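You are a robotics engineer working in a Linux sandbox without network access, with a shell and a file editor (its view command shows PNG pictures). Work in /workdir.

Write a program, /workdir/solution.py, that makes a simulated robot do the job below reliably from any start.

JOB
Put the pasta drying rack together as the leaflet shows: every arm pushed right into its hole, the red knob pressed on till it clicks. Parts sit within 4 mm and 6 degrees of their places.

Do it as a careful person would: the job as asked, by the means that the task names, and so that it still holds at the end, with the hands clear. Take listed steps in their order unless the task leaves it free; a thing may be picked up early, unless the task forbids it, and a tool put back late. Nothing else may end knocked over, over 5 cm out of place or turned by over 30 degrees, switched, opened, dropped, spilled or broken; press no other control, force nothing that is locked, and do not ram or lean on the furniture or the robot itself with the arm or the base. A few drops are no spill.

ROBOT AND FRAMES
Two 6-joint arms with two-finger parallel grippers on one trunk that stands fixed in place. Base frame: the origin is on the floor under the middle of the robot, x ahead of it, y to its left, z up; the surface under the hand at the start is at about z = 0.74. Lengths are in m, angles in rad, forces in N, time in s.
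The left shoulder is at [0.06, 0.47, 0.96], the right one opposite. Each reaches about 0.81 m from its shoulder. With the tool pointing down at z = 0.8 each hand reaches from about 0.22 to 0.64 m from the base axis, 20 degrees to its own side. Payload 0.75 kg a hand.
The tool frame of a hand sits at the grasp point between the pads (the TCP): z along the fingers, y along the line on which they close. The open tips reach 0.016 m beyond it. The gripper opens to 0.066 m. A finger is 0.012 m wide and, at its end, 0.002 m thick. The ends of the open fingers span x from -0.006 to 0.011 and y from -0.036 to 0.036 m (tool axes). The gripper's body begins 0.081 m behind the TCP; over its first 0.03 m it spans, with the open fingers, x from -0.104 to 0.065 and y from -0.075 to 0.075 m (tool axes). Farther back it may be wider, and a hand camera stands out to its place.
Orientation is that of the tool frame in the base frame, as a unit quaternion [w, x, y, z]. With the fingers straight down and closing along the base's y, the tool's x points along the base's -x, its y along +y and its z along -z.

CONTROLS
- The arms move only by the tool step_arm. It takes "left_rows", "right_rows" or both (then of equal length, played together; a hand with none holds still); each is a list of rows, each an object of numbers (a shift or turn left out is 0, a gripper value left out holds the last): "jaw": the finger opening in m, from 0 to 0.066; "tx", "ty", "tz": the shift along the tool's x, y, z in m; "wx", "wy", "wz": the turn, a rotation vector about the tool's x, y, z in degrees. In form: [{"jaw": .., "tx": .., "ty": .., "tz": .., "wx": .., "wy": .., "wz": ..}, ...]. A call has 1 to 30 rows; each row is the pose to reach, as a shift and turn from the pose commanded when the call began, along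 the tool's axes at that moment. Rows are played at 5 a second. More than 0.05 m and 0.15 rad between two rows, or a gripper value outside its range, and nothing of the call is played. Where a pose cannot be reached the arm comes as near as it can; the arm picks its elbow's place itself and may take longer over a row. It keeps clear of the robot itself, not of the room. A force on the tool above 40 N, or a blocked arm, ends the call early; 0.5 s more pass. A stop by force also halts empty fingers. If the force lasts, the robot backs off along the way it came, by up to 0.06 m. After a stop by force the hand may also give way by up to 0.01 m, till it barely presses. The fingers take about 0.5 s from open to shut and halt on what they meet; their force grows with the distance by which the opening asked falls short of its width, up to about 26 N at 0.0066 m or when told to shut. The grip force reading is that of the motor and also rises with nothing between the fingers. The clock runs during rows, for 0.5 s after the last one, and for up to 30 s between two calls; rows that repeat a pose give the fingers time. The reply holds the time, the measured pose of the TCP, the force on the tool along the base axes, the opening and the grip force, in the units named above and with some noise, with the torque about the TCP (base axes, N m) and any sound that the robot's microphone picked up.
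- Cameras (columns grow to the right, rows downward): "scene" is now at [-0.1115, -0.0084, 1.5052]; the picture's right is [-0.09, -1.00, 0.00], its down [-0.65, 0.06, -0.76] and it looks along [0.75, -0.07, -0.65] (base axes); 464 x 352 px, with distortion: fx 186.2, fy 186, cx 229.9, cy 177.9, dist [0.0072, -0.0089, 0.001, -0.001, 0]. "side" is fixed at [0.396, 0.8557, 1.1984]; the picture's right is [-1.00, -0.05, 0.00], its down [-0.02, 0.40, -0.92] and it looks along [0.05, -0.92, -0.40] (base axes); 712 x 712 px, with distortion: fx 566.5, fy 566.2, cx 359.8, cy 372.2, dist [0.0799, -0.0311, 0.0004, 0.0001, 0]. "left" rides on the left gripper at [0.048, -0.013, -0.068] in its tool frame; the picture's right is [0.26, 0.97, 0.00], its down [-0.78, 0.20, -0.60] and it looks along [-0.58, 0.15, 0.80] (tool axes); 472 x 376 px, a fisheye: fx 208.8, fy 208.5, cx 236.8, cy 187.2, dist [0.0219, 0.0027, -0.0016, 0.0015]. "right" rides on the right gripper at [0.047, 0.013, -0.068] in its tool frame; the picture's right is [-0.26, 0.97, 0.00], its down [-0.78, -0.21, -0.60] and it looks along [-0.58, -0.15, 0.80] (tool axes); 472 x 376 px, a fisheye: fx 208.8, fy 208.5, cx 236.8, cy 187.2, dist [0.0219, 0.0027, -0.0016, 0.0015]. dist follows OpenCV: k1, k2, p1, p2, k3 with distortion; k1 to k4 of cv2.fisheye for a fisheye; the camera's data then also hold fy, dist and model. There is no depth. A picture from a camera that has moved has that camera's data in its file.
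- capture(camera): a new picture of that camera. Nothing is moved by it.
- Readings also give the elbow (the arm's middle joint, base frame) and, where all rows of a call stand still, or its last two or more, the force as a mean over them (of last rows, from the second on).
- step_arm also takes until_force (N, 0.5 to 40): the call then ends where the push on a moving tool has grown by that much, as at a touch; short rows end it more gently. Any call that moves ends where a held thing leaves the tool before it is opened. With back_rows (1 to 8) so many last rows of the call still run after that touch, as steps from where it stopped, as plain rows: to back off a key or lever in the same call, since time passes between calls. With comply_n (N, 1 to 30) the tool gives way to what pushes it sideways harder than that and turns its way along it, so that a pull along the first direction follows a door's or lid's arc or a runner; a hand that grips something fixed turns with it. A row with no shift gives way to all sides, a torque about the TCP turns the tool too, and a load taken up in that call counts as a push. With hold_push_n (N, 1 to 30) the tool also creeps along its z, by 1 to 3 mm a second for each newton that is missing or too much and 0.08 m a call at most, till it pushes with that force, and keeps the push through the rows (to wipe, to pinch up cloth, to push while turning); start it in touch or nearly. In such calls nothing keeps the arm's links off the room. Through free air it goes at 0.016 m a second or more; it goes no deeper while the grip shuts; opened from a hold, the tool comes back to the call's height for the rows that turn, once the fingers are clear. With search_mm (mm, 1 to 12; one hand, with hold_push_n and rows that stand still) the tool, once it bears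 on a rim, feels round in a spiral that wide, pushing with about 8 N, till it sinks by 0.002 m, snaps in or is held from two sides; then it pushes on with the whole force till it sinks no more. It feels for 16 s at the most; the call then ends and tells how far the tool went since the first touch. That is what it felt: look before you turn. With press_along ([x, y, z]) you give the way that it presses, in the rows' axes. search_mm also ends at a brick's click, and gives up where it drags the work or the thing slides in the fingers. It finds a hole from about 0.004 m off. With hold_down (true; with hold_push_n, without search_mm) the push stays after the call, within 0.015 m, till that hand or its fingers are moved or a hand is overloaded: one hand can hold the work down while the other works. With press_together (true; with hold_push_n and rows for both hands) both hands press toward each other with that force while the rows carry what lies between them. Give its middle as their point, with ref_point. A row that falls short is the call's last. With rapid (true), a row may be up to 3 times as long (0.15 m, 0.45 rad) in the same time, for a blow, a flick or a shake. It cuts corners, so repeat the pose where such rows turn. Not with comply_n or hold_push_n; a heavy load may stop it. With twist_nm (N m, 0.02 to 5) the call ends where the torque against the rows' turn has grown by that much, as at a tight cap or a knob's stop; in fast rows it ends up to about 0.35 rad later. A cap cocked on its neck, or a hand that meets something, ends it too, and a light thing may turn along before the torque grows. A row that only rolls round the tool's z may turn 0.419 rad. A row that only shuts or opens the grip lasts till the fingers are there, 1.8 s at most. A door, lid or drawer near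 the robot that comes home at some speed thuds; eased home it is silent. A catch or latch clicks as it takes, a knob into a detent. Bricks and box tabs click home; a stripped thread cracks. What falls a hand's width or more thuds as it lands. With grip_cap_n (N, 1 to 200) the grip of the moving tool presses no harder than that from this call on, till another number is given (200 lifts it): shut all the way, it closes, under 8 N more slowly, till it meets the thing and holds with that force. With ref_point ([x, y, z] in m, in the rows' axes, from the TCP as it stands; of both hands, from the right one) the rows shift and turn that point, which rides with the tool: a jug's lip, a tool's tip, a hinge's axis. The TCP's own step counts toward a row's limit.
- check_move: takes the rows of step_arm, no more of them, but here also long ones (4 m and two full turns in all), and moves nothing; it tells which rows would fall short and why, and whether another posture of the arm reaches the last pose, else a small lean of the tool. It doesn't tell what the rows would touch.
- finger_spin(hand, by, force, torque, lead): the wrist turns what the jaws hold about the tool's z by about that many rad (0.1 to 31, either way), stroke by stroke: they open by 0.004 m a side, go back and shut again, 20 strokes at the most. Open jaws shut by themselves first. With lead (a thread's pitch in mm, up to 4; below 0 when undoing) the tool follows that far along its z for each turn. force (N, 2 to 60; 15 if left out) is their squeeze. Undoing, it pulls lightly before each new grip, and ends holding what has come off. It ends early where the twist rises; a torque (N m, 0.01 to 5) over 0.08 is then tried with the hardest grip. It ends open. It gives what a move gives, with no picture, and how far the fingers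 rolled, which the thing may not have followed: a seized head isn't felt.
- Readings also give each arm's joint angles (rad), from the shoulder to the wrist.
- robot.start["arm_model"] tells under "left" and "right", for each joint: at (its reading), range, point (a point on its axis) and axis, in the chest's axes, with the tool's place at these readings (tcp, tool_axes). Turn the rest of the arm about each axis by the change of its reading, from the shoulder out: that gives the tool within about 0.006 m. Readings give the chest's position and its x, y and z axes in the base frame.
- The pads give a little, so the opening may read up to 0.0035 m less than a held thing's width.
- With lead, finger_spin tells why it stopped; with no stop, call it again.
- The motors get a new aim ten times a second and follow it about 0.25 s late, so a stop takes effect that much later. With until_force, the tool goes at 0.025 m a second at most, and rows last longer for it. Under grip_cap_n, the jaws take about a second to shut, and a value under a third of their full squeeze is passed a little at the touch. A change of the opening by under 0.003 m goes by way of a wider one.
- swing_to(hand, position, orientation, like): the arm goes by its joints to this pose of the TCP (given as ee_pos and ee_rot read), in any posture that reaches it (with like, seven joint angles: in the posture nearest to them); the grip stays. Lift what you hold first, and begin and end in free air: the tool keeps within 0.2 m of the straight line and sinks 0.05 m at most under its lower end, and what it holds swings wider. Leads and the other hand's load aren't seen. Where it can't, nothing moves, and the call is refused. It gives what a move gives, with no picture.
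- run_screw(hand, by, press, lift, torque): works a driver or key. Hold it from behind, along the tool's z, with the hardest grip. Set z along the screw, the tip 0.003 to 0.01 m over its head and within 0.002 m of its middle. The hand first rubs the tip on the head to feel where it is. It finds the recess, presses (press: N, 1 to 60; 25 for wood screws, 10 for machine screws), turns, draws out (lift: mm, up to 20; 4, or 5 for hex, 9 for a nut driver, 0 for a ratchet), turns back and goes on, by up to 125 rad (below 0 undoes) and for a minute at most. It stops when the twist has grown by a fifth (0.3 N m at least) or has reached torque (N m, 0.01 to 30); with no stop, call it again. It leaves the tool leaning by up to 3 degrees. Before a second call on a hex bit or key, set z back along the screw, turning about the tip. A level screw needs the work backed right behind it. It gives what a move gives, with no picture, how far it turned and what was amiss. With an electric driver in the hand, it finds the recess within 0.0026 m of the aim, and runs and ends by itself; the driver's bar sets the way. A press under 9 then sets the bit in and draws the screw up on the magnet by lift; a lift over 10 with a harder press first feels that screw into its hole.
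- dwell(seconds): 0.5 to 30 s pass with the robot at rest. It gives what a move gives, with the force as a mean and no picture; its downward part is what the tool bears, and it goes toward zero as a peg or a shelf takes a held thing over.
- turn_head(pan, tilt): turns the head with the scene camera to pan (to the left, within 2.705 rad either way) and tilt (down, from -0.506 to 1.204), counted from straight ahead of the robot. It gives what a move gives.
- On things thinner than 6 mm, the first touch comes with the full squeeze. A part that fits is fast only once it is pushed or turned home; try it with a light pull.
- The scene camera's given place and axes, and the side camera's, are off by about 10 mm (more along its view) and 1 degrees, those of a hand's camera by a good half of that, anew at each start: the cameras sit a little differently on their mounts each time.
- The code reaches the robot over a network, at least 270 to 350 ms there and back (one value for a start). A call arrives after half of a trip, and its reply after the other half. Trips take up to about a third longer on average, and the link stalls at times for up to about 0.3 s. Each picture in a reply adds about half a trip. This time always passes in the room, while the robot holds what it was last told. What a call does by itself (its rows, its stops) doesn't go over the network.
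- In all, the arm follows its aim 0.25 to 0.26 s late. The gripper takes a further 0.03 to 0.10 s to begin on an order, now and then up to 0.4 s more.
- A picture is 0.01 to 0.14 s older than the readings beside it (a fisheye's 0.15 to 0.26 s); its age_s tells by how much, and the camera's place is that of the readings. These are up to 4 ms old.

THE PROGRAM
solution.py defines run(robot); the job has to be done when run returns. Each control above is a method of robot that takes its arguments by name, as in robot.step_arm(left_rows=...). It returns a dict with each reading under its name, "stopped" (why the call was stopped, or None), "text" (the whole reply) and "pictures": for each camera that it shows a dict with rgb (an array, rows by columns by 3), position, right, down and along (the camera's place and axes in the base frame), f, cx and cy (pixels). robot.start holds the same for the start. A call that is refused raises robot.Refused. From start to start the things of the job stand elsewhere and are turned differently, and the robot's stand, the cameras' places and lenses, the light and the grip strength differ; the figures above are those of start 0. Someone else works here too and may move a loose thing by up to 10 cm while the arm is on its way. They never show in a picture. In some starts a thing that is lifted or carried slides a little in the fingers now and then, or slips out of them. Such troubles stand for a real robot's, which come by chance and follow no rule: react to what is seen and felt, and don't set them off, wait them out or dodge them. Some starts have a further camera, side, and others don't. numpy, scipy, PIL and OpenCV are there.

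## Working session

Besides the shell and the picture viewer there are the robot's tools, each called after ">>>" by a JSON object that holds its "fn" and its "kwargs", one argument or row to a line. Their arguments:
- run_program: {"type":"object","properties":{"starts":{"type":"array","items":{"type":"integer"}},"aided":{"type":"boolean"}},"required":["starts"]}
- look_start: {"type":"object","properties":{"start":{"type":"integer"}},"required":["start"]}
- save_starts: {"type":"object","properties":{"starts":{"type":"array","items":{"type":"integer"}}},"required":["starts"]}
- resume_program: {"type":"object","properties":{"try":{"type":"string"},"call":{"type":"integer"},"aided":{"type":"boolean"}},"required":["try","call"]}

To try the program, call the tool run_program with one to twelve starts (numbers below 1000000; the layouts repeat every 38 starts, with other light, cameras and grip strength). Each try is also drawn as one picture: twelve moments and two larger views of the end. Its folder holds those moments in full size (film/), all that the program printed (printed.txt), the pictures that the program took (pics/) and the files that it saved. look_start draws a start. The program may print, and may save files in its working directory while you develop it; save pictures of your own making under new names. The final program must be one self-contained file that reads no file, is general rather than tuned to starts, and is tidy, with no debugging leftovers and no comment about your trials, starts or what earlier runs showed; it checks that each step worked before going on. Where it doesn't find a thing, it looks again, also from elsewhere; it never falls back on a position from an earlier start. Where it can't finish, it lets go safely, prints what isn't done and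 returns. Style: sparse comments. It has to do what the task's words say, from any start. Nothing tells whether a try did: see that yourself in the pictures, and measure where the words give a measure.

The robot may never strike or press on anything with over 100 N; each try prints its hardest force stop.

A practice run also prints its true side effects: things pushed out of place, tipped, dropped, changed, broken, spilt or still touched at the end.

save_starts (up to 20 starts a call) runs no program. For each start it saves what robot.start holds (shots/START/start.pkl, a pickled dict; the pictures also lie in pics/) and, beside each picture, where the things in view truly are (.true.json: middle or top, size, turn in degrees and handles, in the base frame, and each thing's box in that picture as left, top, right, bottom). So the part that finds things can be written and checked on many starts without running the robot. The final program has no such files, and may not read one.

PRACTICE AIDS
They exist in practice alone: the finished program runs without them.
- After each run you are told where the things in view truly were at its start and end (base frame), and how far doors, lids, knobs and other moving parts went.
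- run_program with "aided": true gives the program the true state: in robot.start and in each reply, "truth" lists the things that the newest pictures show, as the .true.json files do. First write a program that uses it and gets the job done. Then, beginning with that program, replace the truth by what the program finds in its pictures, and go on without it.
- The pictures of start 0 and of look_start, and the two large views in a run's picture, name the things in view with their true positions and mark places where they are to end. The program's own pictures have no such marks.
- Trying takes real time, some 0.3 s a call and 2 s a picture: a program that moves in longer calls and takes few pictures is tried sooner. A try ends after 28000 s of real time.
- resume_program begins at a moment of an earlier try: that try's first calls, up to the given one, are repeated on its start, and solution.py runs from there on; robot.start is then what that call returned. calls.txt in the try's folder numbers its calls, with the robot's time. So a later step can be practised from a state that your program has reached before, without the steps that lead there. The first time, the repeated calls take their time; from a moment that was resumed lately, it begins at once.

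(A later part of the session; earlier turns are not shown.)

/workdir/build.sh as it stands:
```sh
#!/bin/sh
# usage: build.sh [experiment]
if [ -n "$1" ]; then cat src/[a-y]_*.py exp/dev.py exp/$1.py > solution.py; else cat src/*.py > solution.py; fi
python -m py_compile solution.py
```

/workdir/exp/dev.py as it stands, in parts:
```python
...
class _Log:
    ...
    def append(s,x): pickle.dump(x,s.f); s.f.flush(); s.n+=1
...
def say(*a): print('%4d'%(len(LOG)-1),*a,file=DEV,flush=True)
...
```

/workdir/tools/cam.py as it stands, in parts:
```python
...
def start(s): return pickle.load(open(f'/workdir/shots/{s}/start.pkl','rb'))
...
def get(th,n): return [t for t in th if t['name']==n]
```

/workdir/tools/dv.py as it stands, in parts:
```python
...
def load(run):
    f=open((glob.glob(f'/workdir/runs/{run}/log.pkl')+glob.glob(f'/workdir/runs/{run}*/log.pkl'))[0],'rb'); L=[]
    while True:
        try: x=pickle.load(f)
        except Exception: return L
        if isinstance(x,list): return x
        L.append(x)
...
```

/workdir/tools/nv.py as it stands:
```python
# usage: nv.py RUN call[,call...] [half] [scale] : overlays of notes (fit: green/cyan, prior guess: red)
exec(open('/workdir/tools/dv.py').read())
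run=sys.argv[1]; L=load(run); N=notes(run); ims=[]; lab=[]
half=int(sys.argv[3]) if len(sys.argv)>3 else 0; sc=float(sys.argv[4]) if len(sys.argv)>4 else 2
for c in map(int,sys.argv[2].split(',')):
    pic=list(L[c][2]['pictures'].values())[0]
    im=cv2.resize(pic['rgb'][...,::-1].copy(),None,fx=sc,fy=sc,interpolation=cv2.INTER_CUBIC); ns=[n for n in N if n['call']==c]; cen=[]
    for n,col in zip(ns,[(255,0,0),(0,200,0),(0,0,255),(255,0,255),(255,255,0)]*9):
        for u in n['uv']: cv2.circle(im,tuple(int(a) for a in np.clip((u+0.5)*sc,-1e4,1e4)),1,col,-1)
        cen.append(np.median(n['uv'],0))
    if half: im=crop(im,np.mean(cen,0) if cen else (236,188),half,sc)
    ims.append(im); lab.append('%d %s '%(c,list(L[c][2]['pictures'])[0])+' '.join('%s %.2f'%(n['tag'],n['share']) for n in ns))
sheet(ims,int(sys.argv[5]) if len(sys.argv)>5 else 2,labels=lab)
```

```bash
cd /workdir; cat > tmp/q.py <<'E'
exec(open('/workdir/tools/dv.py').read())
for r in sorted(glob.glob('/workdir/runs/040*')):
    L=load(r.split('/')[-1]); out=[]; last={}; prev={}
    for i,(n,k,o) in enumerate(L):
        if n=='step_arm':
            s='left' if 'left_rows' in k else 'right'
            c=k.get('grip_cap_n')
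            if c==1 and prev.get(s)!=1: out.append('%s%d %.1f/%.0f>%.1f/%.0f'%(s[0],i,last[s+'_width']*1e3,last[s+'_grasp_force'],o[s+'_width']*1e3,o[s+'_grasp_force']))
            if c: prev[s]=c
        if 'left_width' in o: last=o
    print(r[-2:],' | '.join(out))
L=load('040_start38')
for i in range(690,726):
    n,k,o=L[i]
    if 'left_width' in o and ('left_rows' in k or k.get('hand')=='left'): print(i,n,k.get('grip_cap_n'),k.get('left_rows',[{}])[0].get('jaw'),o['t'],o['left_width'],o['left_grasp_force'])
E
python tmp/q.py | cut -c1-260
```

```text
38 r168 8.4/30>9.1/4 | l241 10.9/27>11.5/3 | r318 8.4/31>9.1/3 | l392 7.3/31>8.0/4 | r462 8.8/4>8.0/21 | l536 8.4/31>9.1/3 | r647 8.4/31>9.1/4 | l725 8.8/11>8.8/11
39 l155 8.9/12>8.9/12 | r231 8.6/21>9.2/2 | l334 10.6/21>11.6/3 | r444 8.6/21>9.2/2 | l589 10.6/20>11.6/2 | r683 8.6/20>9.2/3
40 l184 10.4/29>11.4/3 | r259 8.6/18>8.6/18 | l354 8.6/12>8.6/12 | r434 9.6/32>10.6/4 | l510 8.4/31>9.0/3 | r598 8.4/32>9.0/3 | l691 8.4/15>8.4/15 | r778 8.2/33>9.0/4
41 r138 10.6/31>11.5/3 | l211 8.6/31>9.3/3 | r292 8.3/31>9.0/3 | l365 9.9/31>10.9/3 | r441 8.6/14>8.6/14 | l515 8.6/31>9.3/3
42 l125 8.3/27>8.9/4 | r181 8.3/27>8.9/3 | l296 8.6/26>9.2/4 | r376 8.6/27>8.9/3 | l454 10.6/27>11.6/3 | r526 9.6/27>10.6/3 | l624 8.3/16>8.3/15 | r708 10.6/24>11.6/3
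43 r149 8.5/19>8.5/19 | l229 8.9/4>8.1/22 | r289 8.5/33>8.9/3 | l362 10.4/33>11.5/3 | r438 8.5/33>9.2/4 | l519 8.5/33>9.2/3 | r579 10.4/33>11.5/3 | l662 10.4/29>11.5/3
44 r187 10.6/33>11.6/3 | l383 7.6/21>7.6/21 | r472 8.4/18>8.4/18 | l565 8.4/33>9.0/4 | r636 7.6/21>7.6/21 | l717 10.4/33>11.4/3 | r771 9.8/33>10.6/4 | l880 10.4/34>11.2/4
45 l136 10.1/18>10.9/3 | r212 10.9/20>11.5/2 | l306 10.9/20>11.5/2 | r384 9.1/20>9.8/3 | l459 10.9/20>11.5/2 | r513 10.1/20>10.9/2 | l609 10.9/20>11.5/3 | r667 8.4/16>9.1/2
46 r137 8.3/32>9.1/4 | l215 8.3/33>8.8/3 | r294 7.5/20>7.5/20 | l377 8.3/33>9.1/4 | r437 10.4/33>11.4/3 | l517 8.3/33>9.1/3 | l615 7.8/32>8.6/3
47 r152 10.9/24>11.5/3 | l231 8.8/25>9.5/3 | r289 9.8/22>10.9/2 | l363 8.8/24>9.1/2 | r434 10.5/22>11.5/3 | l510 8.8/24>9.1/3 | r565 10.5/25>11.5/2 | l637 9.8/25>10.9/3
48 r156 8.2/33>8.8/3 | l233 10.5/29>11.6/4 | r315 8.2/32>8.8/4 | l393 8.2/33>8.8/3 | r472 8.2/33>8.8/4 | l551 8.2/22>8.2/23 | r628 8.2/33>8.8/3 | l702 8.2/15>8.2/15
49 r165 8.8/22>9.4/2 | l239 10.6/22>11.6/3 | r315 8.8/12>8.8/11
691 swing_to None None 929.5 0.042 0.1
692 swing_to None None 931.1 0.042 0.0
693 swing_to None None 932.7 0.042 0.0
695 step_arm None None 935.0 0.042 0.1
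697 step_arm None None 936.6 0.042 0.1
698 step_arm 200 0.019 938.1 0.0189 0.0
699 step_arm 4 0 939.9 0.0088 11.5
700 step_arm None None 941.7 0.0088 11.4
701 step_arm 200 0 942.9 0.0088 10.8
702 step_arm None None 944.3 0.0088 11.5
708 swing_to None None 952.9 0.0088 11.4
709 swing_to None None 955.8 0.0088 11.2
712 step_arm None None 959.8 0.0088 11.5
715 step_arm None None 962.8 0.0088 11.2
718 step_arm None None 966.1 0.0088 11.0
719 step_arm None None 967.1 0.0088 11.1
720 step_arm None None 968.1 0.0088 11.0
721 step_arm None None 969.1 0.0088 11.6
722 step_arm None None 970.1 0.0088 11.2
723 step_arm None None 971.1 0.0088 11.3
725 step_arm 1 0 973.2 0.0088 11.4
```

```bash
cd /workdir; cat > tmp/q.py <<'E'
exec(open('/workdir/tools/dv.py').read())
for r in ('38','39','40','43','44'):
    L=load('040_start'+r); last=L[0][2]; cur=None
    print(r)
    for i,(n,k,o) in enumerate(L):
        if n=='step_arm':
            s='left' if 'left_rows' in k else 'right'
            c=k.get('grip_cap_n'); j=k[s+'_rows'][0].get('jaw')
            if c==4: cur=[]
            if cur is not None and c:
                if j: print('  ',i,' '.join(cur[:4])); cur=None
                else: cur.append('c%d %.1fs %.1f/%.0f |'%(c,o['t']-last['t'],o[s+'_width']*1e3,o[s+'_grasp_force']))
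        if 'left_width' in o: last=o
L=load('040_start38'); print(L[699][2]['text'][-600:]); print(L[725][2]['text'][-300:])
E
python tmp/q.py | cut -c1-200
```

```text
38
   178 c4 1.8s 9.5/5 | c200 1.2s 8.8/30 | c1 1.7s 9.1/4 | c1 1.7s 8.8/3 |
   251 c4 1.8s 11.2/11 | c200 1.2s 10.9/27 | c1 1.7s 11.5/3 | c1 1.7s 11.5/3 |
   325 c4 1.8s 9.1/5 | c200 1.2s 8.4/31 | c1 1.7s 9.1/3 | c1 1.7s 8.8/1 |
   374 c4 2.3s 11.5/4 | c200 1.2s 10.5/31 |
   472 c4 1.9s 8.8/4 | c200 1.2s 8.8/4 | c1 1.7s 8.0/21 | c1 1.8s 8.0/21 |
   549 c4 1.8s 9.1/4 | c200 1.2s 8.4/31 | c1 1.7s 9.1/3 | c1 1.7s 9.1/4 |
   657 c4 1.9s 9.5/5 | c200 1.2s 8.8/30 | c1 2.0s 9.1/4 | c1 2.1s 9.1/3 |
   732 c4 1.8s 8.8/12 | c200 1.2s 8.8/11 | c1 2.1s 8.8/11 | c1 2.1s 8.8/11 |
39
   162 c4 2.0s 8.9/12 | c200 1.2s 8.9/13 | c1 1.8s 8.9/12 | c1 1.7s 8.9/12 |
   192 c4 2.5s 8.9/5 | c200 1.2s 8.6/20 |
   344 c4 2.4s 11.2/8 | c200 1.3s 10.6/21 | c1 1.8s 11.6/3 | c1 1.7s 11.6/3 |
   427 c4 2.0s 9.2/5 | c200 1.2s 8.6/20 |
   599 c4 1.8s 11.6/4 | c200 1.2s 10.6/21 | c1 1.7s 11.6/2 | c1 1.7s 11.6/2 |
   664 c4 1.8s 9.6/4 | c200 1.3s 8.9/20 |
   771 c4 1.9s 11.6/4 | c200 1.2s 10.6/21 |
40
   191 c4 2.3s 11.0/11 | c200 1.2s 10.4/28 | c1 2.2s 11.4/3 | c1 1.9s 11.6/3 |
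   239 c4 2.0s 8.6/18 | c200 1.3s 8.6/18 |
   336 c4 2.1s 8.8/13 | c200 1.3s 8.6/12 |
   444 c4 2.3s 10.8/4 | c200 1.4s 9.8/33 | c1 1.9s 10.6/4 | c1 1.8s 8.4/16 |
   493 c4 1.9s 11.0/5 | c200 1.3s 8.6/31 |
   611 c4 1.8s 9.6/5 | c200 1.2s 8.6/33 | c1 1.7s 9.0/3 | c1 1.8s 9.0/3 |
   660 c4 1.9s 8.4/15 | c200 1.2s 8.4/15 |
   788 c4 2.4s 9.2/4 | c200 1.2s 8.4/33 | c1 1.9s 9.0/4 | c1 2.1s 8.4/1 |
   835 c4 1.9s 33.8/7 | c200 1.3s 33.0/31 |
43
   159 c4 2.1s 8.5/19 | c200 1.4s 8.5/19 | c1 2.0s 8.5/19 | c1 1.9s 8.5/19 |
   208 c4 2.1s 8.9/4 | c200 1.2s 8.9/5 |
   263 c4 1.9s 9.2/6 | c200 1.6s 8.5/33 |
   372 c4 2.3s 11.5/4 | c200 1.3s 10.4/33 | c1 1.9s 11.5/3 | c1 1.9s 11.5/2 |
   448 c4 2.9s 9.6/5 | c200 1.3s 8.9/33 | c1 2.0s 9.2/4 | c1 1.9s 9.2/3 |
   529 c4 2.7s 9.2/12 | c200 1.4s 8.9/33 | c1 2.1s 9.2/3 | c1 2.2s 9.2/4 |
   557 c4 2.4s 11.5/5 | c200 1.3s 10.4/33 |
   676 c4 1.9s 10.7/11 | c200 1.3s 10.4/28 | c1 2.5s 11.5/3 | c1 2.4s 11.5/3 |
44
   155 c4 2.3s 11.4/4 | c200 1.2s 10.4/33 |
   242 c4 2.0s 7.6/22 | c200 1.2s 7.6/22 |
   450 c4 5.0s 8.6/18 | c200 1.3s 8.6/18 |
   539 c4 1.8s 9.0/5 | c200 1.2s 8.4/33 |
   646 c4 2.0s 7.6/22 | c200 1.2s 7.6/22 | c1 2.0s 7.6/21 | c1 2.1s 7.6/22 |
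   695 c4 2.3s 11.2/4 | c200 1.2s 10.4/33 |
   754 c4 2.3s 10.6/4 | c200 1.2s 9.8/33 |
   826 c4 2.3s 11.0/5 | c200 1.2s 10.0/33 |
   918 c4 1.8s 33.8/6 | c200 1.2s 33.0/31 |
72, 1.1101]
right_ee_pos: [0.3244, -0.4341, 1.124]
right_ee_rot: [0.282, 0.002, 0.959, 0.026]
right_wrist_force: [3.3, 0.4, 1.2]
right_mean force: [3.39, 0.14, 1.62]
right_moment: [0.06, -0.06, 0.03]
right_width: 0.0658
right_grasp_force: 0.1
right_joint angles: [0.168, -0.656, 0.0, 2.033, -0.045, 1.194, 0.173]
right_elbow: [-0.074, -0.493, 1.2341]
left joints allow a turn about the tool's z of: [2.094, -3.84]
chest position: [-0.0, -0.0002, 0.9599]
chest axes: [[1.0, 0.0, 0.0002], [0.0, 1.0, 0.0001], [-0.0002, -0.0001, 1.0]]
head pan, tilt: [-0.002, 0.848]
stops so far: 1, the hardest at 40 N
1, -1.297, 0.696, 1.703]
right_elbow: [0.0898, -0.37, 1.2469]
left joints allow a turn about the tool's z of: [5.061, -0.873]
chest position: [0.0001, -0.0001, 0.9599]
chest axes: [[1.0, 0.0, 0.0], [0.0, 1.0, 0.0], [0.0, 0.0, 1.0]]
head pan, tilt: [-0.002, 0.848]
stops so far: 1, the hardest at 40 N
```

```bash
cd /workdir; cat > exp/g1.py <<'E'
def main(r):
    last=[r.start]
    def g(jaw,cap,n=2):
        k={} if cap is None else dict(grip_cap_n=cap)
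        o=r.step_arm(left_rows=[dict(jaw=jaw)]*n,**k); s='j%.1f c%s %.1fs %.1f/%.1f |'%(jaw*1e3,cap,o['t']-last[0]['t'],o['left_width']*1e3,o['left_grasp_force']); last[0]=o; return s
    W=lambda:last[0]['left_width']
    say(W(),r.start['left_grasp_force'])
    say(g(0,1),g(0,200,5),g(0.004,1),g(0,200))
    for k in range(8): say(g(0,1),g(0,200))
    for k in range(8): say(g(0.004,1),g(0,200))
    for d in (-1,-.5,0,0,0,.3,.3,.6,.6): say(d,g(W()+d/1000,200),g(0,200))
E
./build.sh g1; grep -n " 15[0-9] " runs/040_start39/calls.txt | head -3; sed -n 150,158p runs/040_start39/calls.txt
```

```text
150 213.9 s step_arm
151 215.0 s step_arm
152 216.0 s step_arm
153 217.0 s step_arm
154 217.3 s capture
155 218.8 s step_arm
156 221.0 s step_arm
157 221.3 s capture
158 222.7 s step_arm
```

>>> {"fn": "resume_program", "kwargs": {
  "try": "040_start39",
  "call": 154,
  "aided": true
}}

```text
start 39: the program ran to its end; ended at 289 s after 54 calls; force stops 0; side effects: rack arm1 is still touched; picture: runs/041_start39/film.png
truly, at the start (base frame, m): rack foot middle [0.599, -0.067, 0.753], turned 26.0 degrees; rack post middle [0.58, 0.3, 0.874], turned -107.0 degrees; drying arm middle [0.333, 0.178, 0.77], turned -71.0 degrees; drying arm middle [0.351, -0.37, 0.77], turned -90.0 degrees; drying arm middle [0.379, 0.194, 0.77], turned -71.0 degrees; drying arm middle [0.399, -0.37, 0.77], turned -90.0 degrees; drying arm middle [0.424, 0.209, 0.77], turned -71.0 degrees; drying arm middle [0.447, -0.37, 0.77], turned -90.0 degrees; drying arm middle [0.469, 0.225, 0.77], turned -71.0 degrees; drying arm middle [0.495, -0.37, 0.77], turned -90.0 degrees; top knob middle [0.65, -0.32, 0.761], turned 125.0 degrees; drying board middle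 [0.452, 0.219, 0.756], turned -71.0 degrees; drying board middle [0.475, -0.37, 0.754], turned -90.0 degrees
truly, at the end (base frame, m): rack foot middle [0.466, -0.034, 0.753], turned 27.0 degrees; rack post middle [0.466, -0.034, 0.868], turned 117.0 degrees; drying arm middle [0.426, 0.041, 0.835], turned 117.0 degrees; drying arm middle [0.351, -0.37, 0.77], turned -90.0 degrees; drying arm middle [0.379, 0.194, 0.77], turned -71.0 degrees; drying arm middle [0.399, -0.37, 0.77], turned -90.0 degrees; drying arm middle [0.424, 0.209, 0.77], turned -71.0 degrees; drying arm middle [0.447, -0.37, 0.77], turned -90.0 degrees; drying arm middle [0.469, 0.225, 0.77], turned -71.0 degrees; drying arm middle [0.495, -0.37, 0.77], turned -90.0 degrees; top knob middle [0.65, -0.32, 0.761], turned 125.0 degrees; drying board middle [0.453, 0.219, 0.756], turned -71.0 degrees; drying board middle [0.475, -0.37, 0.754], turned -90.0 degrees; pasta rack leaflet middle [0.851, -0.079, 0.873], turned -83.0 degrees
```

```bash
cd /workdir; cat runs/041*/dev.txt | cut -c1-200
```

```text
   0 0.0089 12.1
   4 j0.0 c1 1.5s 8.9/12.2 | j0.0 c200 1.8s 8.9/12.8 | j4.0 c1 1.2s 8.9/12.7 | j0.0 c200 1.2s 8.9/12.1 |
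   6 j0.0 c1 1.2s 8.9/12.0 | j0.0 c200 1.3s 8.9/11.8 |
   8 j0.0 c1 1.2s 8.9/12.6 | j0.0 c200 1.2s 8.9/12.1 |
  10 j0.0 c1 1.2s 8.9/12.6 | j0.0 c200 1.3s 8.9/12.9 |
  12 j0.0 c1 1.2s 8.9/12.4 | j0.0 c200 1.2s 8.9/12.4 |
  14 j0.0 c1 1.3s 8.9/12.3 | j0.0 c200 1.2s 8.9/12.4 |
  16 j0.0 c1 1.2s 8.9/13.0 | j0.0 c200 1.2s 8.9/12.7 |
  18 j0.0 c1 1.2s 8.9/11.9 | j0.0 c200 1.3s 8.9/12.0 |
  20 j0.0 c1 1.2s 8.9/12.4 | j0.0 c200 1.2s 8.9/12.3 |
  22 j4.0 c1 1.2s 8.9/12.5 | j0.0 c200 1.3s 8.9/12.3 |
  24 j4.0 c1 1.2s 8.9/12.5 | j0.0 c200 1.2s 8.9/12.9 |
  26 j4.0 c1 1.2s 8.9/12.7 | j0.0 c200 1.3s 8.9/12.3 |
  28 j4.0 c1 1.2s 8.9/11.9 | j0.0 c200 1.2s 8.9/12.1 |
  30 j4.0 c1 1.2s 8.9/12.6 | j0.0 c200 1.3s 8.9/12.2 |
  32 j4.0 c1 1.2s 8.9/12.5 | j0.0 c200 1.2s 8.9/12.6 |
  34 j4.0 c1 1.2s 8.9/12.0 | j0.0 c200 1.3s 8.9/12.6 |
  36 j4.0 c1 1.2s 8.9/12.6 | j0.0 c200 1.2s 8.9/12.6 |
  38 -1 j7.9 c200 1.2s 8.9/12.1 | j0.0 c200 1.3s 8.9/12.3 |
  40 -0.5 j8.4 c200 1.2s 8.9/11.6 | j0.0 c200 1.2s 8.9/12.2 |
  42 0 j8.9 c200 1.8s 11.2/9.4 | j0.0 c200 1.2s 10.9/19.2 |
  44 0 j10.9 c200 1.6s 11.6/2.0 | j0.0 c200 1.4s 10.9/21.1 |
  46 0 j10.9 c200 1.8s 10.9/20.8 | j0.0 c200 1.2s 10.9/21.1 |
  48 0.3 j11.2 c200 1.7s 25.7/0.1 | j0.0 c200 1.3s 10.9/21.0 |
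  50 0.3 j11.2 c200 1.7s 11.6/1.9 | j0.0 c200 1.4s 10.9/20.0 |
  52 0.6 j11.5 c200 1.8s 11.9/1.1 | j0.0 c200 1.2s 10.9/21.3 |
  54 0.6 j11.5 c200 1.7s 11.6/1.5 | j0.0 c200 1.5s 10.9/20.4 |
  54 END real=157 {'step_arm': 49}
```

```bash
cd /workdir; cat > tmp/q.py <<'E'
exec(open('/workdir/tools/dv.py').read())
from collections import Counter
for pre in('039','040'):
  C=Counter(); odd=[]
  for r in sorted(glob.glob(f'/workdir/runs/{pre}*')):
    L=load(r.split('/')[-1]); last=L[0][2]; cap={}
    for i,(n,k,o) in enumerate(L):
        if n=='step_arm':
            s='left' if 'left_rows' in k else 'right'
            c=k.get('grip_cap_n'); j=k[s+'_rows'][0].get('jaw')
            if c and j==0 and o[s+'_width']<.02 and o[s+'_width']>.004:
                f0,f1=last[s+'_grasp_force'],o[s+'_grasp_force']
                cl=lambda f:'open' if f<.5 else 'low' if f<6.5 else 'high'
                C[(cap.get(s),cl(f0),c,cl(f1))]+=1
                if c==1 and f0<6.5 and f1>6.5: odd.append((r[-2:],i,last[s+'_width'],o[s+'_width'],round(o['t']-last['t'],1)))
            if c: cap[s]=c if j==0 else None
        if 'left_width' in o: last=o
  print(pre); [print('  ',k,v) for k,v in sorted(C.items(),key=str)]; print(odd)
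E
python tmp/q.py | cut -c1-400
```

```text
039
   (1, 'high', 1, 'high') 3
   (1, 'low', 1, 'high') 1
   (1, 'low', 1, 'low') 29
   (200, 'high', 1, 'low') 18
   (None, 'low', 200, 'high') 1
   (None, 'open', 200, 'high') 17
[('25', 155, 0.0097, 0.0086, 1.8)]
040
   (1, 'high', 1, 'high') 61
   (1, 'high', 1, 'low') 1
   (1, 'low', 1, 'high') 1
   (1, 'low', 1, 'low') 104
   (1, 'low', 1, 'open') 2
   (200, 'high', 1, 'high') 15
   (200, 'high', 1, 'low') 69
   (200, 'low', 1, 'high') 2
   (4, 'high', 200, 'high') 25
   (4, 'low', 200, 'high') 60
   (4, 'low', 200, 'low') 3
   (None, 'low', 4, 'high') 2
   (None, 'low', 4, 'low') 1
   (None, 'open', 4, 'high') 22
   (None, 'open', 4, 'low') 63
[('38', 462, 0.0088, 0.008, 1.7), ('40', 437, 0.0104, 0.0084, 1.8), ('43', 229, 0.0089, 0.0081, 1.9)]
```

```bash
cd /workdir; p(){ echo "=== $1"; awk -v a=$2 -v b=$3 '$1+0>=a && $1+0<=b' runs/040_start$1/dev.txt | grep -v creep | sed 's/  */ /g' | cut -c1-150; }; p 39 186 245; p 44 118 171; p 44 176 186
```

```text
=== 39
 189 see held arm 0.70 4 [-13.2 -1.7 2. -1.7 10.7 0. ]
 195 see held arm 0.79 0 [ 0.1 -0.1 0.3 -0.1 0.2 0. ]
 196 see arm 0.65 2 [-8.4 -1.8 13.4 -0.4 2.2 0. ]
 196 cmp 0.83 0.65 [ -7.1 1. -20.1 -1.2 2.5 0. ] sd [ 2.9 10.7 3.2 4. 1.5] read [ -1.5 2.2 -33.3 -0.7 0.2]
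 196 see hole 0.80 15 [ 4.7 -6.6 6.6 0.3 1. 0.1]
 196 cmp 0.80 0.79 [ 0.2 1.3 -29.9 -1.2 1.6 0. ] sd [3.9 0.8 3.3 0.8 2.2] read [ -1.5 2.2 -33.3 -0.7 0.2]
 199 see arm 0.50 4 [ 2.4 2.7 -7.4 0.2 -0.3 -0. ]
 199 TROUBLE Unseen("the arm wasn't seen where it should be") [('set_dowel', 1505), ('enter', 1052), ('align', 1042), ('measure', 1013), ('locate', 16
 208 SURVEY t=293 real=255 foot [ 0.48 -0.04] [([0.47, -0.04, 0.753], 27.0, 0)] {'arm': 6, 'knob': 1, 'post': 0} {0: 28.8, 17: -331.3}
 214 see held arm 0.77 0 [ 0. 0. -0. -0. -0. -0.]
 215 see arm 0.62 0 [-1.8 -4.9 -0.7 -0.6 0.9 0. ]
 215 cmp 0.83 0.62 [ -6.6 -6.6 -32.2 -1.2 0.6 0. ] sd [ 3. 11.9 4. 4. 1.7] read [ -6.1 -2.4 -31.9 -0.5 -0.5]
 215 cmp 0.83 0.77 [ -5.6 -3.7 -29.6 -1.1 -0.1 0. ] sd [4. 0.9 3.3 0.8 2.3] read [ -6.1 -2.4 -31.9 -0.5 -0.5]
 218 see arm 0.53 0 [ 0.5 -0.1 -0.1 -0.2 0.3 -0. ]
 218 cmp 0.84 0.53 [ 4.4 3.7 -16.4 -0.3 0.5 0. ] sd [2.9 9.4 2.4 2.1 1.3] read [ 3.5 3.5 -16.4 -0.1 0.3]
 218 cmp 0.78 0.80 [ 5.5 4.4 -15.1 -0.4 0.5 0. ] sd [3.8 0.7 3.1 0.8 2.1] read [ 3.5 3.5 -16.4 -0.1 0.3]
 221 see arm 0.50 1 [ 3.4 0.3 -0. 0.2 -1. 0. ]
 221 cmp 0.84 0.50 [ 2.8 -0.3 -13.7 0.1 -0.9 0. ] sd [2.9 9.7 2.2 2.1 1.4] read [ 0.7 0.3 -13.6 0.2 0.1]
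 221 cmp 0.86 0.79 [ 2.7 0.2 -12.4 0.5 0.4 0. ] sd [3.7 0.7 3. 0.7 2. ] read [ 0.7 0.3 -13.6 0.2 0.1]
 228 progress [5.2 2.2] {0: 7.4} [1]
 230 progress [8.1 4.5] {0: 9.6} [2]
 233 progress [31.2 6.4] {0: 10.1} [3]
 236 progress [31.2 11. ] {0: 11.1} [3]
 241 see rack 0.81 0 [ 1.3 -6.3 1.6 -0.7 0.6 0.5]
 241 gauge 1 None {0: 10.6}
 242 see rack 0.73 0 [-2.3 0.5 0.7 -0.6 0.2 -0.9]
 242 gauge 1 30.2 {0: 10.6}
 242 STEP set_dowel (2,)
=== 44
 123 see held arm 0.77 0 [-0.4 -0.3 2.2 -0.1 1.6 0.1]
 124 see arm 0.70 2 [12.8 -2.1 -4.6 1.6 -5. -0. ]
 124 cmp 0.83 0.70 [ 7.3 -5.1 -32.3 0.9 -3.4 0. ] sd [3.2 8.7 9.3 3.8 1.9] read [ 1.1 2.5 -30.2 -0.2 1.9]
 124 cmp 0.71 0.77 [ 1.3 -1.7 -25.1 2.6 1.4 0. ] sd [4.5 1.1 3.7 1.7 2.7] read [ 1.1 2.5 -30.2 -0.2 1.9]
 127 cmp 0.82 0.71 [ 9.6 -1.2 -13. -0.3 -0.5 0. ] sd [3.1 6.9 6.7 2.1 1.4] read [ 1.4 -1.6 -15.5 0. 0.1]
 127 see hole 0.57 1 [-3.5 -0.3 -0.2 -0.2 1.9 -1.6]
 127 cmp 0.57 0.74 [ 8.2 -2.1 -13.3 -1.8 1.4 0. ] sd [4.3 1.1 3.4 1.9 2.4] read [ 1.4 -1.6 -15.5 0. 0.1]
 130 cmp 0.81 0.61 [ 4.5 1. -11.4 -0.1 -0.5 0. ] sd [2.8 6.8 6.5 2.1 1.5] read [ 2.8 1.1 -12.6 -0.3 0.2]
 130 see hole 0.57 1 [ 3.1 -1.3 -0.6 -0.8 -1.4 -1.5]
 130 cmp 0.57 0.68 [ 4.6 0.2 -10.8 -1.7 -1.9 0. ] sd [4.5 0.9 3.5 1.5 2.6] read [ 2.8 1.1 -12.6 -0.3 0.2]
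 137 progress [5.5 0.6] {0: 1.4} [0]
 139 progress [5.9 3.4] {0: 0.7} [2]
 142 cmp 0.84 0.72 [ 4.2 1.5 -11.1 0.8 -1.3 0. ] sd [2.6 6.8 6.5 2.1 1.4] read [ 0.9 0.6 -13.5 -0.2 0.9]
 142 see hole 0.60 3 [ 6. -2.7 -3.3 -0.9 -0.7 -0.9]
 142 cmp 0.60 0.71 [ 1.2 0.2 -6.4 -0.1 -2. 0. ] sd [4.6 0.8 3.7 1.3 2.8] read [ 0.9 0.6 -13.5 -0.2 0.9]
 145 cmp 0.84 0.78 [ 3.9 0.8 -11.5 1.6 -2.7 0. ] sd [2.4 6.9 6.4 2.1 1.2] read [ -0.4 -0.7 -14.1 0.6 0.2]
 145 see hole 0.53 0 [-0. -2.2 0.6 -0.8 -0.6 0.7]
 145 cmp 0.53 0.75 [ 4.7 0.3 -12.5 2.2 -3.3 0. ] sd [4.7 1. 3.8 1.7 2.9] read [ -0.4 -0.7 -14.1 0.6 0.2]
 148 cmp 0.85 0.70 [ 4.1 1.5 -10.8 0.9 -1.9 0. ] sd [2.5 6.8 6.4 2.1 1.5] read [ 0.5 -1.3 -11.9 0.1 0.1]
 148 see hole 0.58 1 [-1.5 -3. -0.9 -0.2 0.8 0.8]
 148 cmp 0.58 0.73 [ 2.7 -0.7 -10.8 1.7 -1. 0. ] sd [4.5 0.9 3.7 1.5 2.8] read [ 0.5 -1.3 -11.9 0.1 0.1]
 151 cmp 0.84 0.79 [ 3.4 3.1 -9.4 0.9 -2.4 0. ] sd [2.4 6.7 6.3 2.1 1.3] read [ -0.7 1.4 -11.6 -0.1 0.1]
 151 see hole 0.54 1 [ 1.5 -3. -2.2 -0.5 -1.4 1.2]
 151 cmp 0.54 0.69 [ 1.8 1.7 -10.3 2.1 -3.8 0. ] sd [4.9 0.9 4.1 1.5 3.3] read [ -0.7 1.4 -11.6 -0.1 0.1]
 154 cmp 0.84 0.79 [ 3.8 1.2 -11. 1.1 -3.2 0. ] sd [2.3 6.9 6.5 2.1 1.3] read [ -1.7 -0.8 -14.3 0.4 -1.3]
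 154 see hole 0.50 1 [ 1.2 -1.8 1.5 -0.1 -0.5 0. ]
 154 cmp 0.50 0.68 [ 5.6 -0.4 -10.6 1.1 -3.7 0. ] sd [4.7 1.1 3.6 1.7 2.8] read [ -1.7 -0.8 -14.3 0.4 -1.3]
 154 TROUBLE Trouble("the arm wouldn't line up") [('set_dowel', 1505), ('enter', 1052), ('align', 1046)]
 162 SURVEY t=216 real=213 foot [0.396 0.072] [([0.385, 0.071, 0.753], 180.0, 0)] {'arm': 7, 'knob': 2, 'post': 0} {17: -417.9}
 168 see held arm 0.76 0 [-0.2 -0.2 -2.4 -0. -1.7 -0. ]
 169 see arm 0.73 6 [21.9 24.9 4.5 1.8 -2.7 -0. ]
 169 cmp 0.82 0.73 [ 10.3 16.2 -27.4 1.2 -5.1 0. ] sd [2.8 6.4 8.3 3.8 1.9] read [ -8.4 -3.7 -34.5 -0.2 -2.2]
 169 see hole 0.30 0 [ 1.1 -1.5 -1. -1.8 -0.6 -1.9]
=== 44
 186 progress [ 7.6 -0.1] {1: 5.8} [0]
```

```bash
cd /workdir; python tools/nv.py 040_start39 189,195,196,199,221,233 0 1 3; cp tmp/a.png tmp/b.png; python tools/nv.py 040_start44 123,124,130,168,169,186 0 1 3
```

```text
(no output)
```

View /workdir/tmp/b.png

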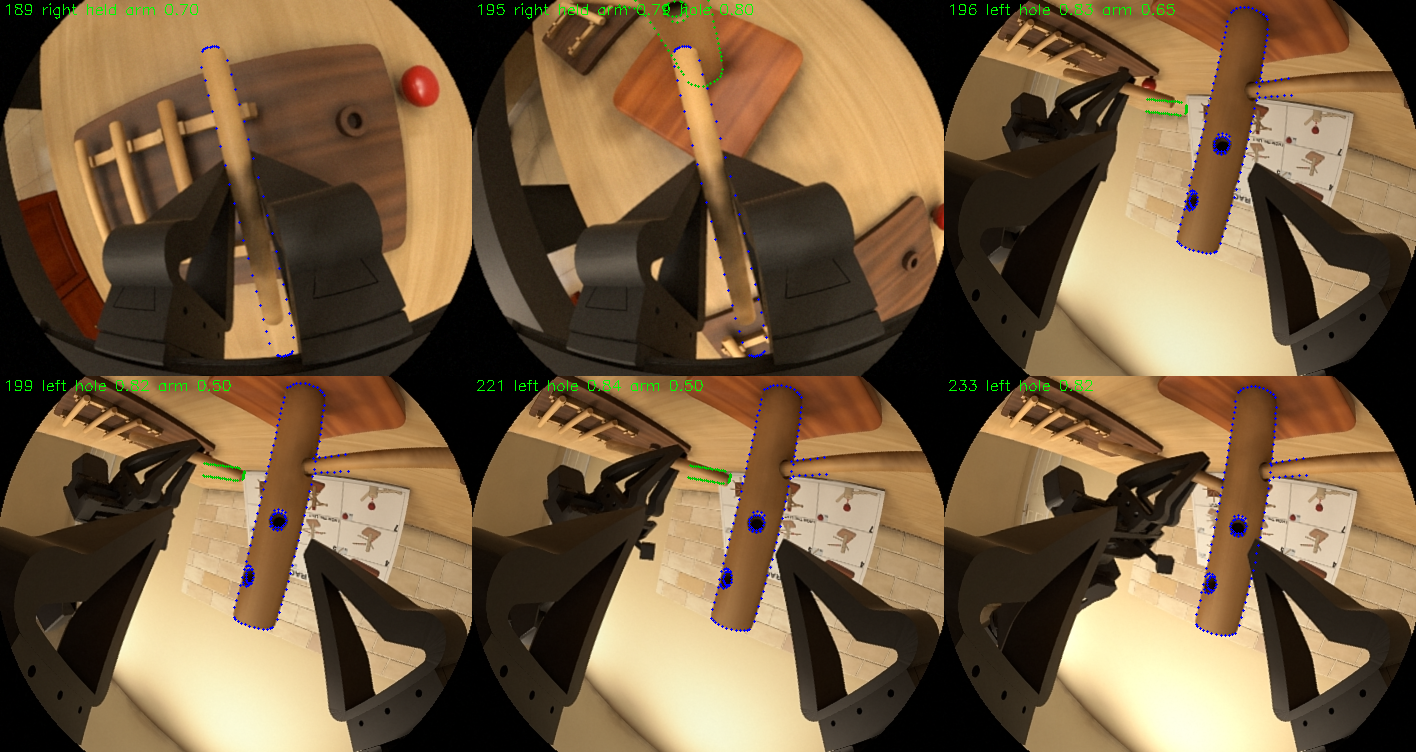

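View /workdir/tmp/a.png

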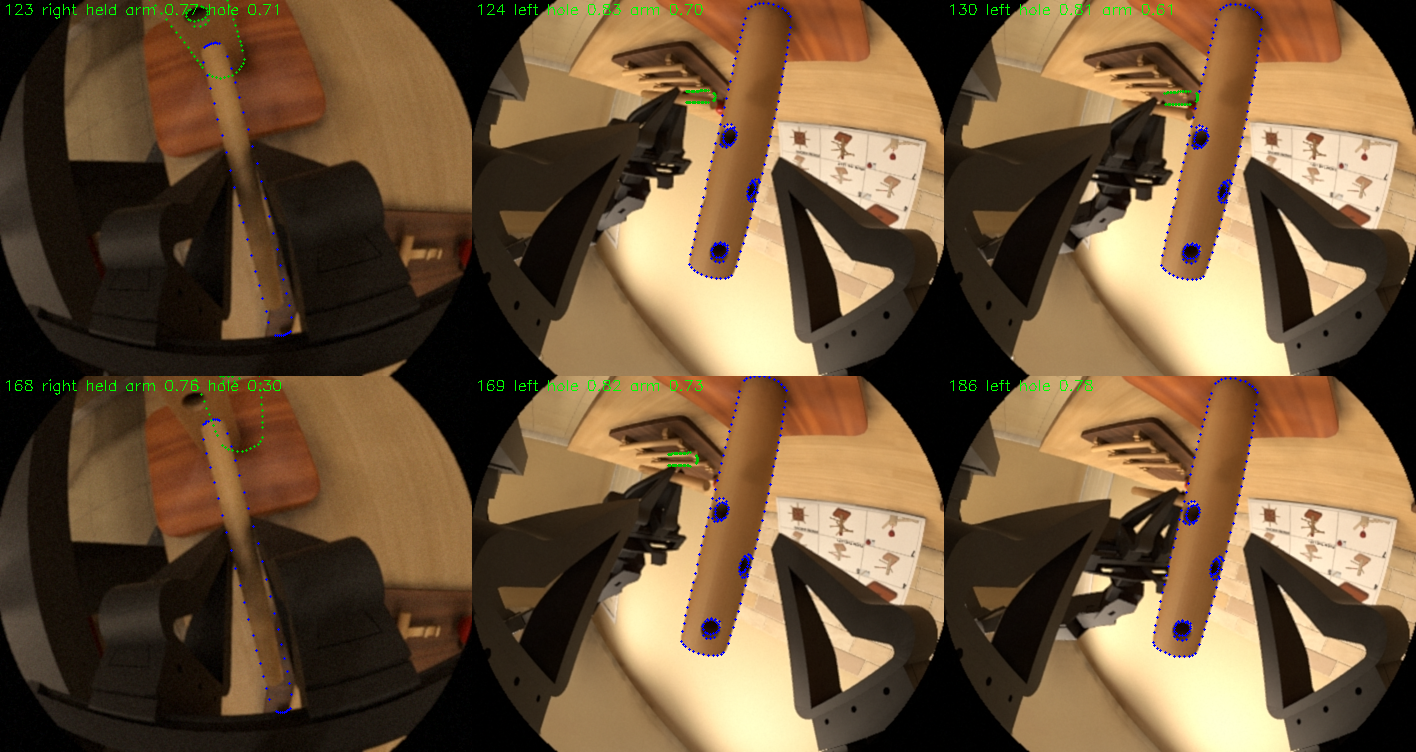

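```bash
cd /workdir; p(){ echo "=== $1"; awk -v a=$2 -v b=$3 '$1+0>=a && $1+0<=b' runs/040_start$1/dev.txt | grep -v creep | sed 's/  */ /g' | cut -c1-150; }; p 41 535 569; p 46 627 641;  p 47 636 680; cat > tmp/q.py <<'E'
exec(open('/workdir/tools/dv.py').read())
L=load('040_start41')
for i in range(538,549):
    n,k,o=L[i]
    if n=='capture': print(i,n,k,[(t['centre']) for t in o['truth'] if 'board' in t['name']])
    else: print(i,n,len(k.get('right_rows',[])),o['right_ee_pos'],o['right_wrist_force'],o['right_joint angles'],o['right_width'])
E
python tmp/q.py
```

```text
=== 41
 535 SURVEY t=748 real=664 foot [ 0.46 -0.004] [([0.447, -0.009, 0.753], -118.0, 0)] {'arm': 3, 'knob': 2, 'post': 0} {0: 28.4, 1: 28.5, 2: 28.8, 3: 2
 539 see arm 0.65 0 [-0.5 14.1 -3.1 -0. 0.4 1.2]
 541 see arm 0.65 5 [15.3 3.2 1.5 0.1 -0.6 0.3]
 543 see arm 0.60 0 [ 0.2 0.1 1.2 -0.1 0.1 0. ]
 547 NOTE step_arm ['stopped in row 2 (right hand): the force on the tool passed its limit at 40 N (the readings are from after the stop); the command
 548 TROUBLE Trouble('the right arm was stopped: stopped in row 2 (right hand): the force on the tool passed its limit at 40 N (the readings are from 
 556 SURVEY t=779 real=687 foot [ 0.46 -0.004] [([0.447, -0.009, 0.753], -118.0, 0)] {'arm': 3, 'knob': 3, 'post': 0} {0: 28.4, 1: 28.5, 2: 28.8, 3: 2
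 559 see arm 0.64 0 [-0.1 13.7 -5.6 0.1 0.6 1.1]
 561 see arm 0.57 0 [ 3.4 0.6 0.4 0.1 -0.3 0. ]
 568 NOTE step_arm ['stopped in row 1 (right hand): the force on the tool passed its limit at 49 N (the readings are from after the stop); the command
 569 TROUBLE Trouble('the right arm was stopped: stopped in row 1 (right hand): the force on the tool passed its limit at 49 N (the readings are from 
=== 46
 628 see rack 0.70 1 [-7.4 4.8 -0.8 1. 1.4 0.8]
 628 gauge 6 28.9 {0: 28.3, 1: 28.8, 2: 28.2, 3: 29.3, 4: 28.9, 5: 27.5, 6: 28.9}
 629 see rack 0.59 0 [ 2.5 5.5 2.4 0.3 -0.3 -1.3]
 629 gauge 6 29.8 {0: 28.3, 1: 28.8, 2: 28.2, 3: 29.3, 4: 28.9, 5: 27.5, 6: 28.9}
 629 STEP set_dowel (7,)
 634 SURVEY t=862 real=813 foot [0.472 0.044] [([0.468, 0.053, 0.753], 18.0, 0)] {'arm': 0, 'knob': 1, 'post': 0} {0: 28.3, 1: 28.8, 2: 28.2, 3: 29.3,
 634 TROUBLE Unseen('no arm was found within reach') [('set_dowel', 1497), ('fetch_dowel', 1484)]
 641 SURVEY t=872 real=820 foot [0.472 0.04 ] [([0.468, 0.053, 0.753], 18.0, 0)] {'arm': 0, 'knob': 1, 'post': 0} {0: 28.3, 1: 28.8, 2: 28.2, 3: 29.3,
 641 TROUBLE Unseen('no arm was found within reach') [('set_dowel', 1497), ('fetch_dowel', 1484)]
=== 47
 636 progress [6.5 1.1] {0: 28.8, 1: 28.6, 2: 28.1, 3: 28.9, 4: 28.5, 5: 28.6, 6: 28.6, 7: 5.5} [0]
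 639 progress [29.1 5. ] {0: 28.4, 1: 28.5, 2: 27.8, 3: 28.4, 4: 29.2, 5: 28.5, 6: 28.8, 7: 27.8} [1]
 642 progress [29.5 7.8] {0: 29.1, 1: 28.4, 2: 28.9, 3: 27.7, 4: 27.9, 5: 29.6, 6: 27.1, 7: 29.6} [2]
 644 NOTE step_arm ['stopped in row 2 (left hand): the held thing left the tool; the commanded pose is now the measured one']
 646 progress [36.1 8.8] {0: 28.2, 1: 29.5, 2: 28.2, 3: 28.8, 4: 29.2, 5: 28.4, 6: 28.3, 7: 27.8} [2]
 651 see rack 0.69 0 [-2.6 -1.7 -0.4 -0.5 0.3 -1.2]
 651 gauge 7 27.5 {0: 28.2, 1: 28.4, 2: 28.8, 3: 28.5, 4: 28.6, 5: 28.5, 6: 27.8, 7: 29.5}
 652 see rack 0.68 1 [-8.2 0.8 0.9 1.3 1.1 0.8]
 652 gauge 7 29.6 {0: 28.2, 1: 28.4, 2: 28.8, 3: 28.5, 4: 28.6, 5: 28.5, 6: 27.8, 7: 29.5}
 652 STEP set_knob ()
 657 SURVEY t=915 real=859 foot [0.456 0.056] [([0.452, 0.064, 0.753], 129.0, 0)] {'arm': 0, 'knob': 1, 'post': 0} {0: 28.2, 1: 28.4, 2: 28.8, 3: 28.5
 660 see knob 0.81 1 [-14.2 -4. 6.2 0.4 -0.1 -0.4]
 662 see knob 0.84 0 [-0.2 0.1 1.3 0. -1.6 0. ]
 667 gripped right knob 0.0339 [-0.7 -0. -0. -0.3 -0.4 0.2]
 671 see held knob 0.87 0 [-0.2 -0.2 0.8 -0.3 -1.4 -0. ]
 679 see held knob 0.43 1 [ 1.1 -0.5 -1. -1.3 -3.8 -0. ]
 679 TROUBLE Unseen("the held knob wasn't seen where it should be") [('set_knob', 1529), ('enter', 1050), ('measure', 1008), ('felt', 962), ('locate',
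538 step_arm 2 [0.5065, -0.2982, 0.9081] [-8.3, -4.3, 0.0] [0.464, 0.284, 0.0, 1.778, -0.351, 0.738, -2.445] 0.0416
539 capture {'camera': 'right'} [[0.603, -0.265, 0.754]]
540 swing_to 0 [0.5316, -0.3156, 0.8026] [1.2, 1.5, 5.3] [0.398, 0.529, 0.0, 1.796, -0.459, 0.478, -2.36] 0.0416
541 capture {'camera': 'right'} [[0.603, -0.265, 0.754]]
542 step_arm 5 [0.5458, -0.3104, 0.7672] [-9.4, -3.3, 8.9] [0.4, 0.642, 0.0, 1.737, -0.538, 0.422, -2.278] 0.0419
543 capture {'camera': 'right'} [[0.604, -0.265, 0.754]]
544 step_arm 2 [0.5584, -0.3058, 0.7666] [-14.2, -4.1, 25.2] [0.398, 0.667, 0.0, 1.702, -0.56, 0.401, -2.272] 0.0419
545 step_arm 2 [0.5587, -0.306, 0.7663] [-12.0, -3.2, 28.8] [0.396, 0.667, 0.0, 1.7, -0.552, 0.4, -2.288] 0.0419
546 step_arm 2 [0.5588, -0.3061, 0.7664] [-7.8, -1.6, 33.5] [0.394, 0.667, 0.0, 1.7, -0.548, 0.401, -2.285] 0.0416
547 step_arm 2 [0.5589, -0.3056, 0.7667] [-2.3, -0.7, 1.8] [0.394, 0.667, 0.0, 1.698, -0.543, 0.4, -2.29] 0.0419
548 swing_to 0 [0.5593, -0.3058, 0.7669] [-9.7, -3.1, 19.7] [0.394, 0.667, 0.0, 1.698, -0.545, 0.4, -2.285] 0.0416
```

```bash
cd /workdir; python tools/nv.py 040_start41 539,541,543 0 1 3; cp tmp/a.png tmp/b.png; python tools/nv.py 040_start47 671,679,693 0 1 3; cp tmp/a.png tmp/c.png;  python tools/nv.py 040_start46 634 0 2 3; python -c "
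import cv2,numpy as np
a,b,c=[cv2.imread('tmp/%s.png'%n) for n in 'abc']
cv2.imwrite('tmp/a.png',np.vstack([b,c,cv2.resize(a[150:450,150:858],(1416,600))[60:500]]))"
```

```text
(no output)
```

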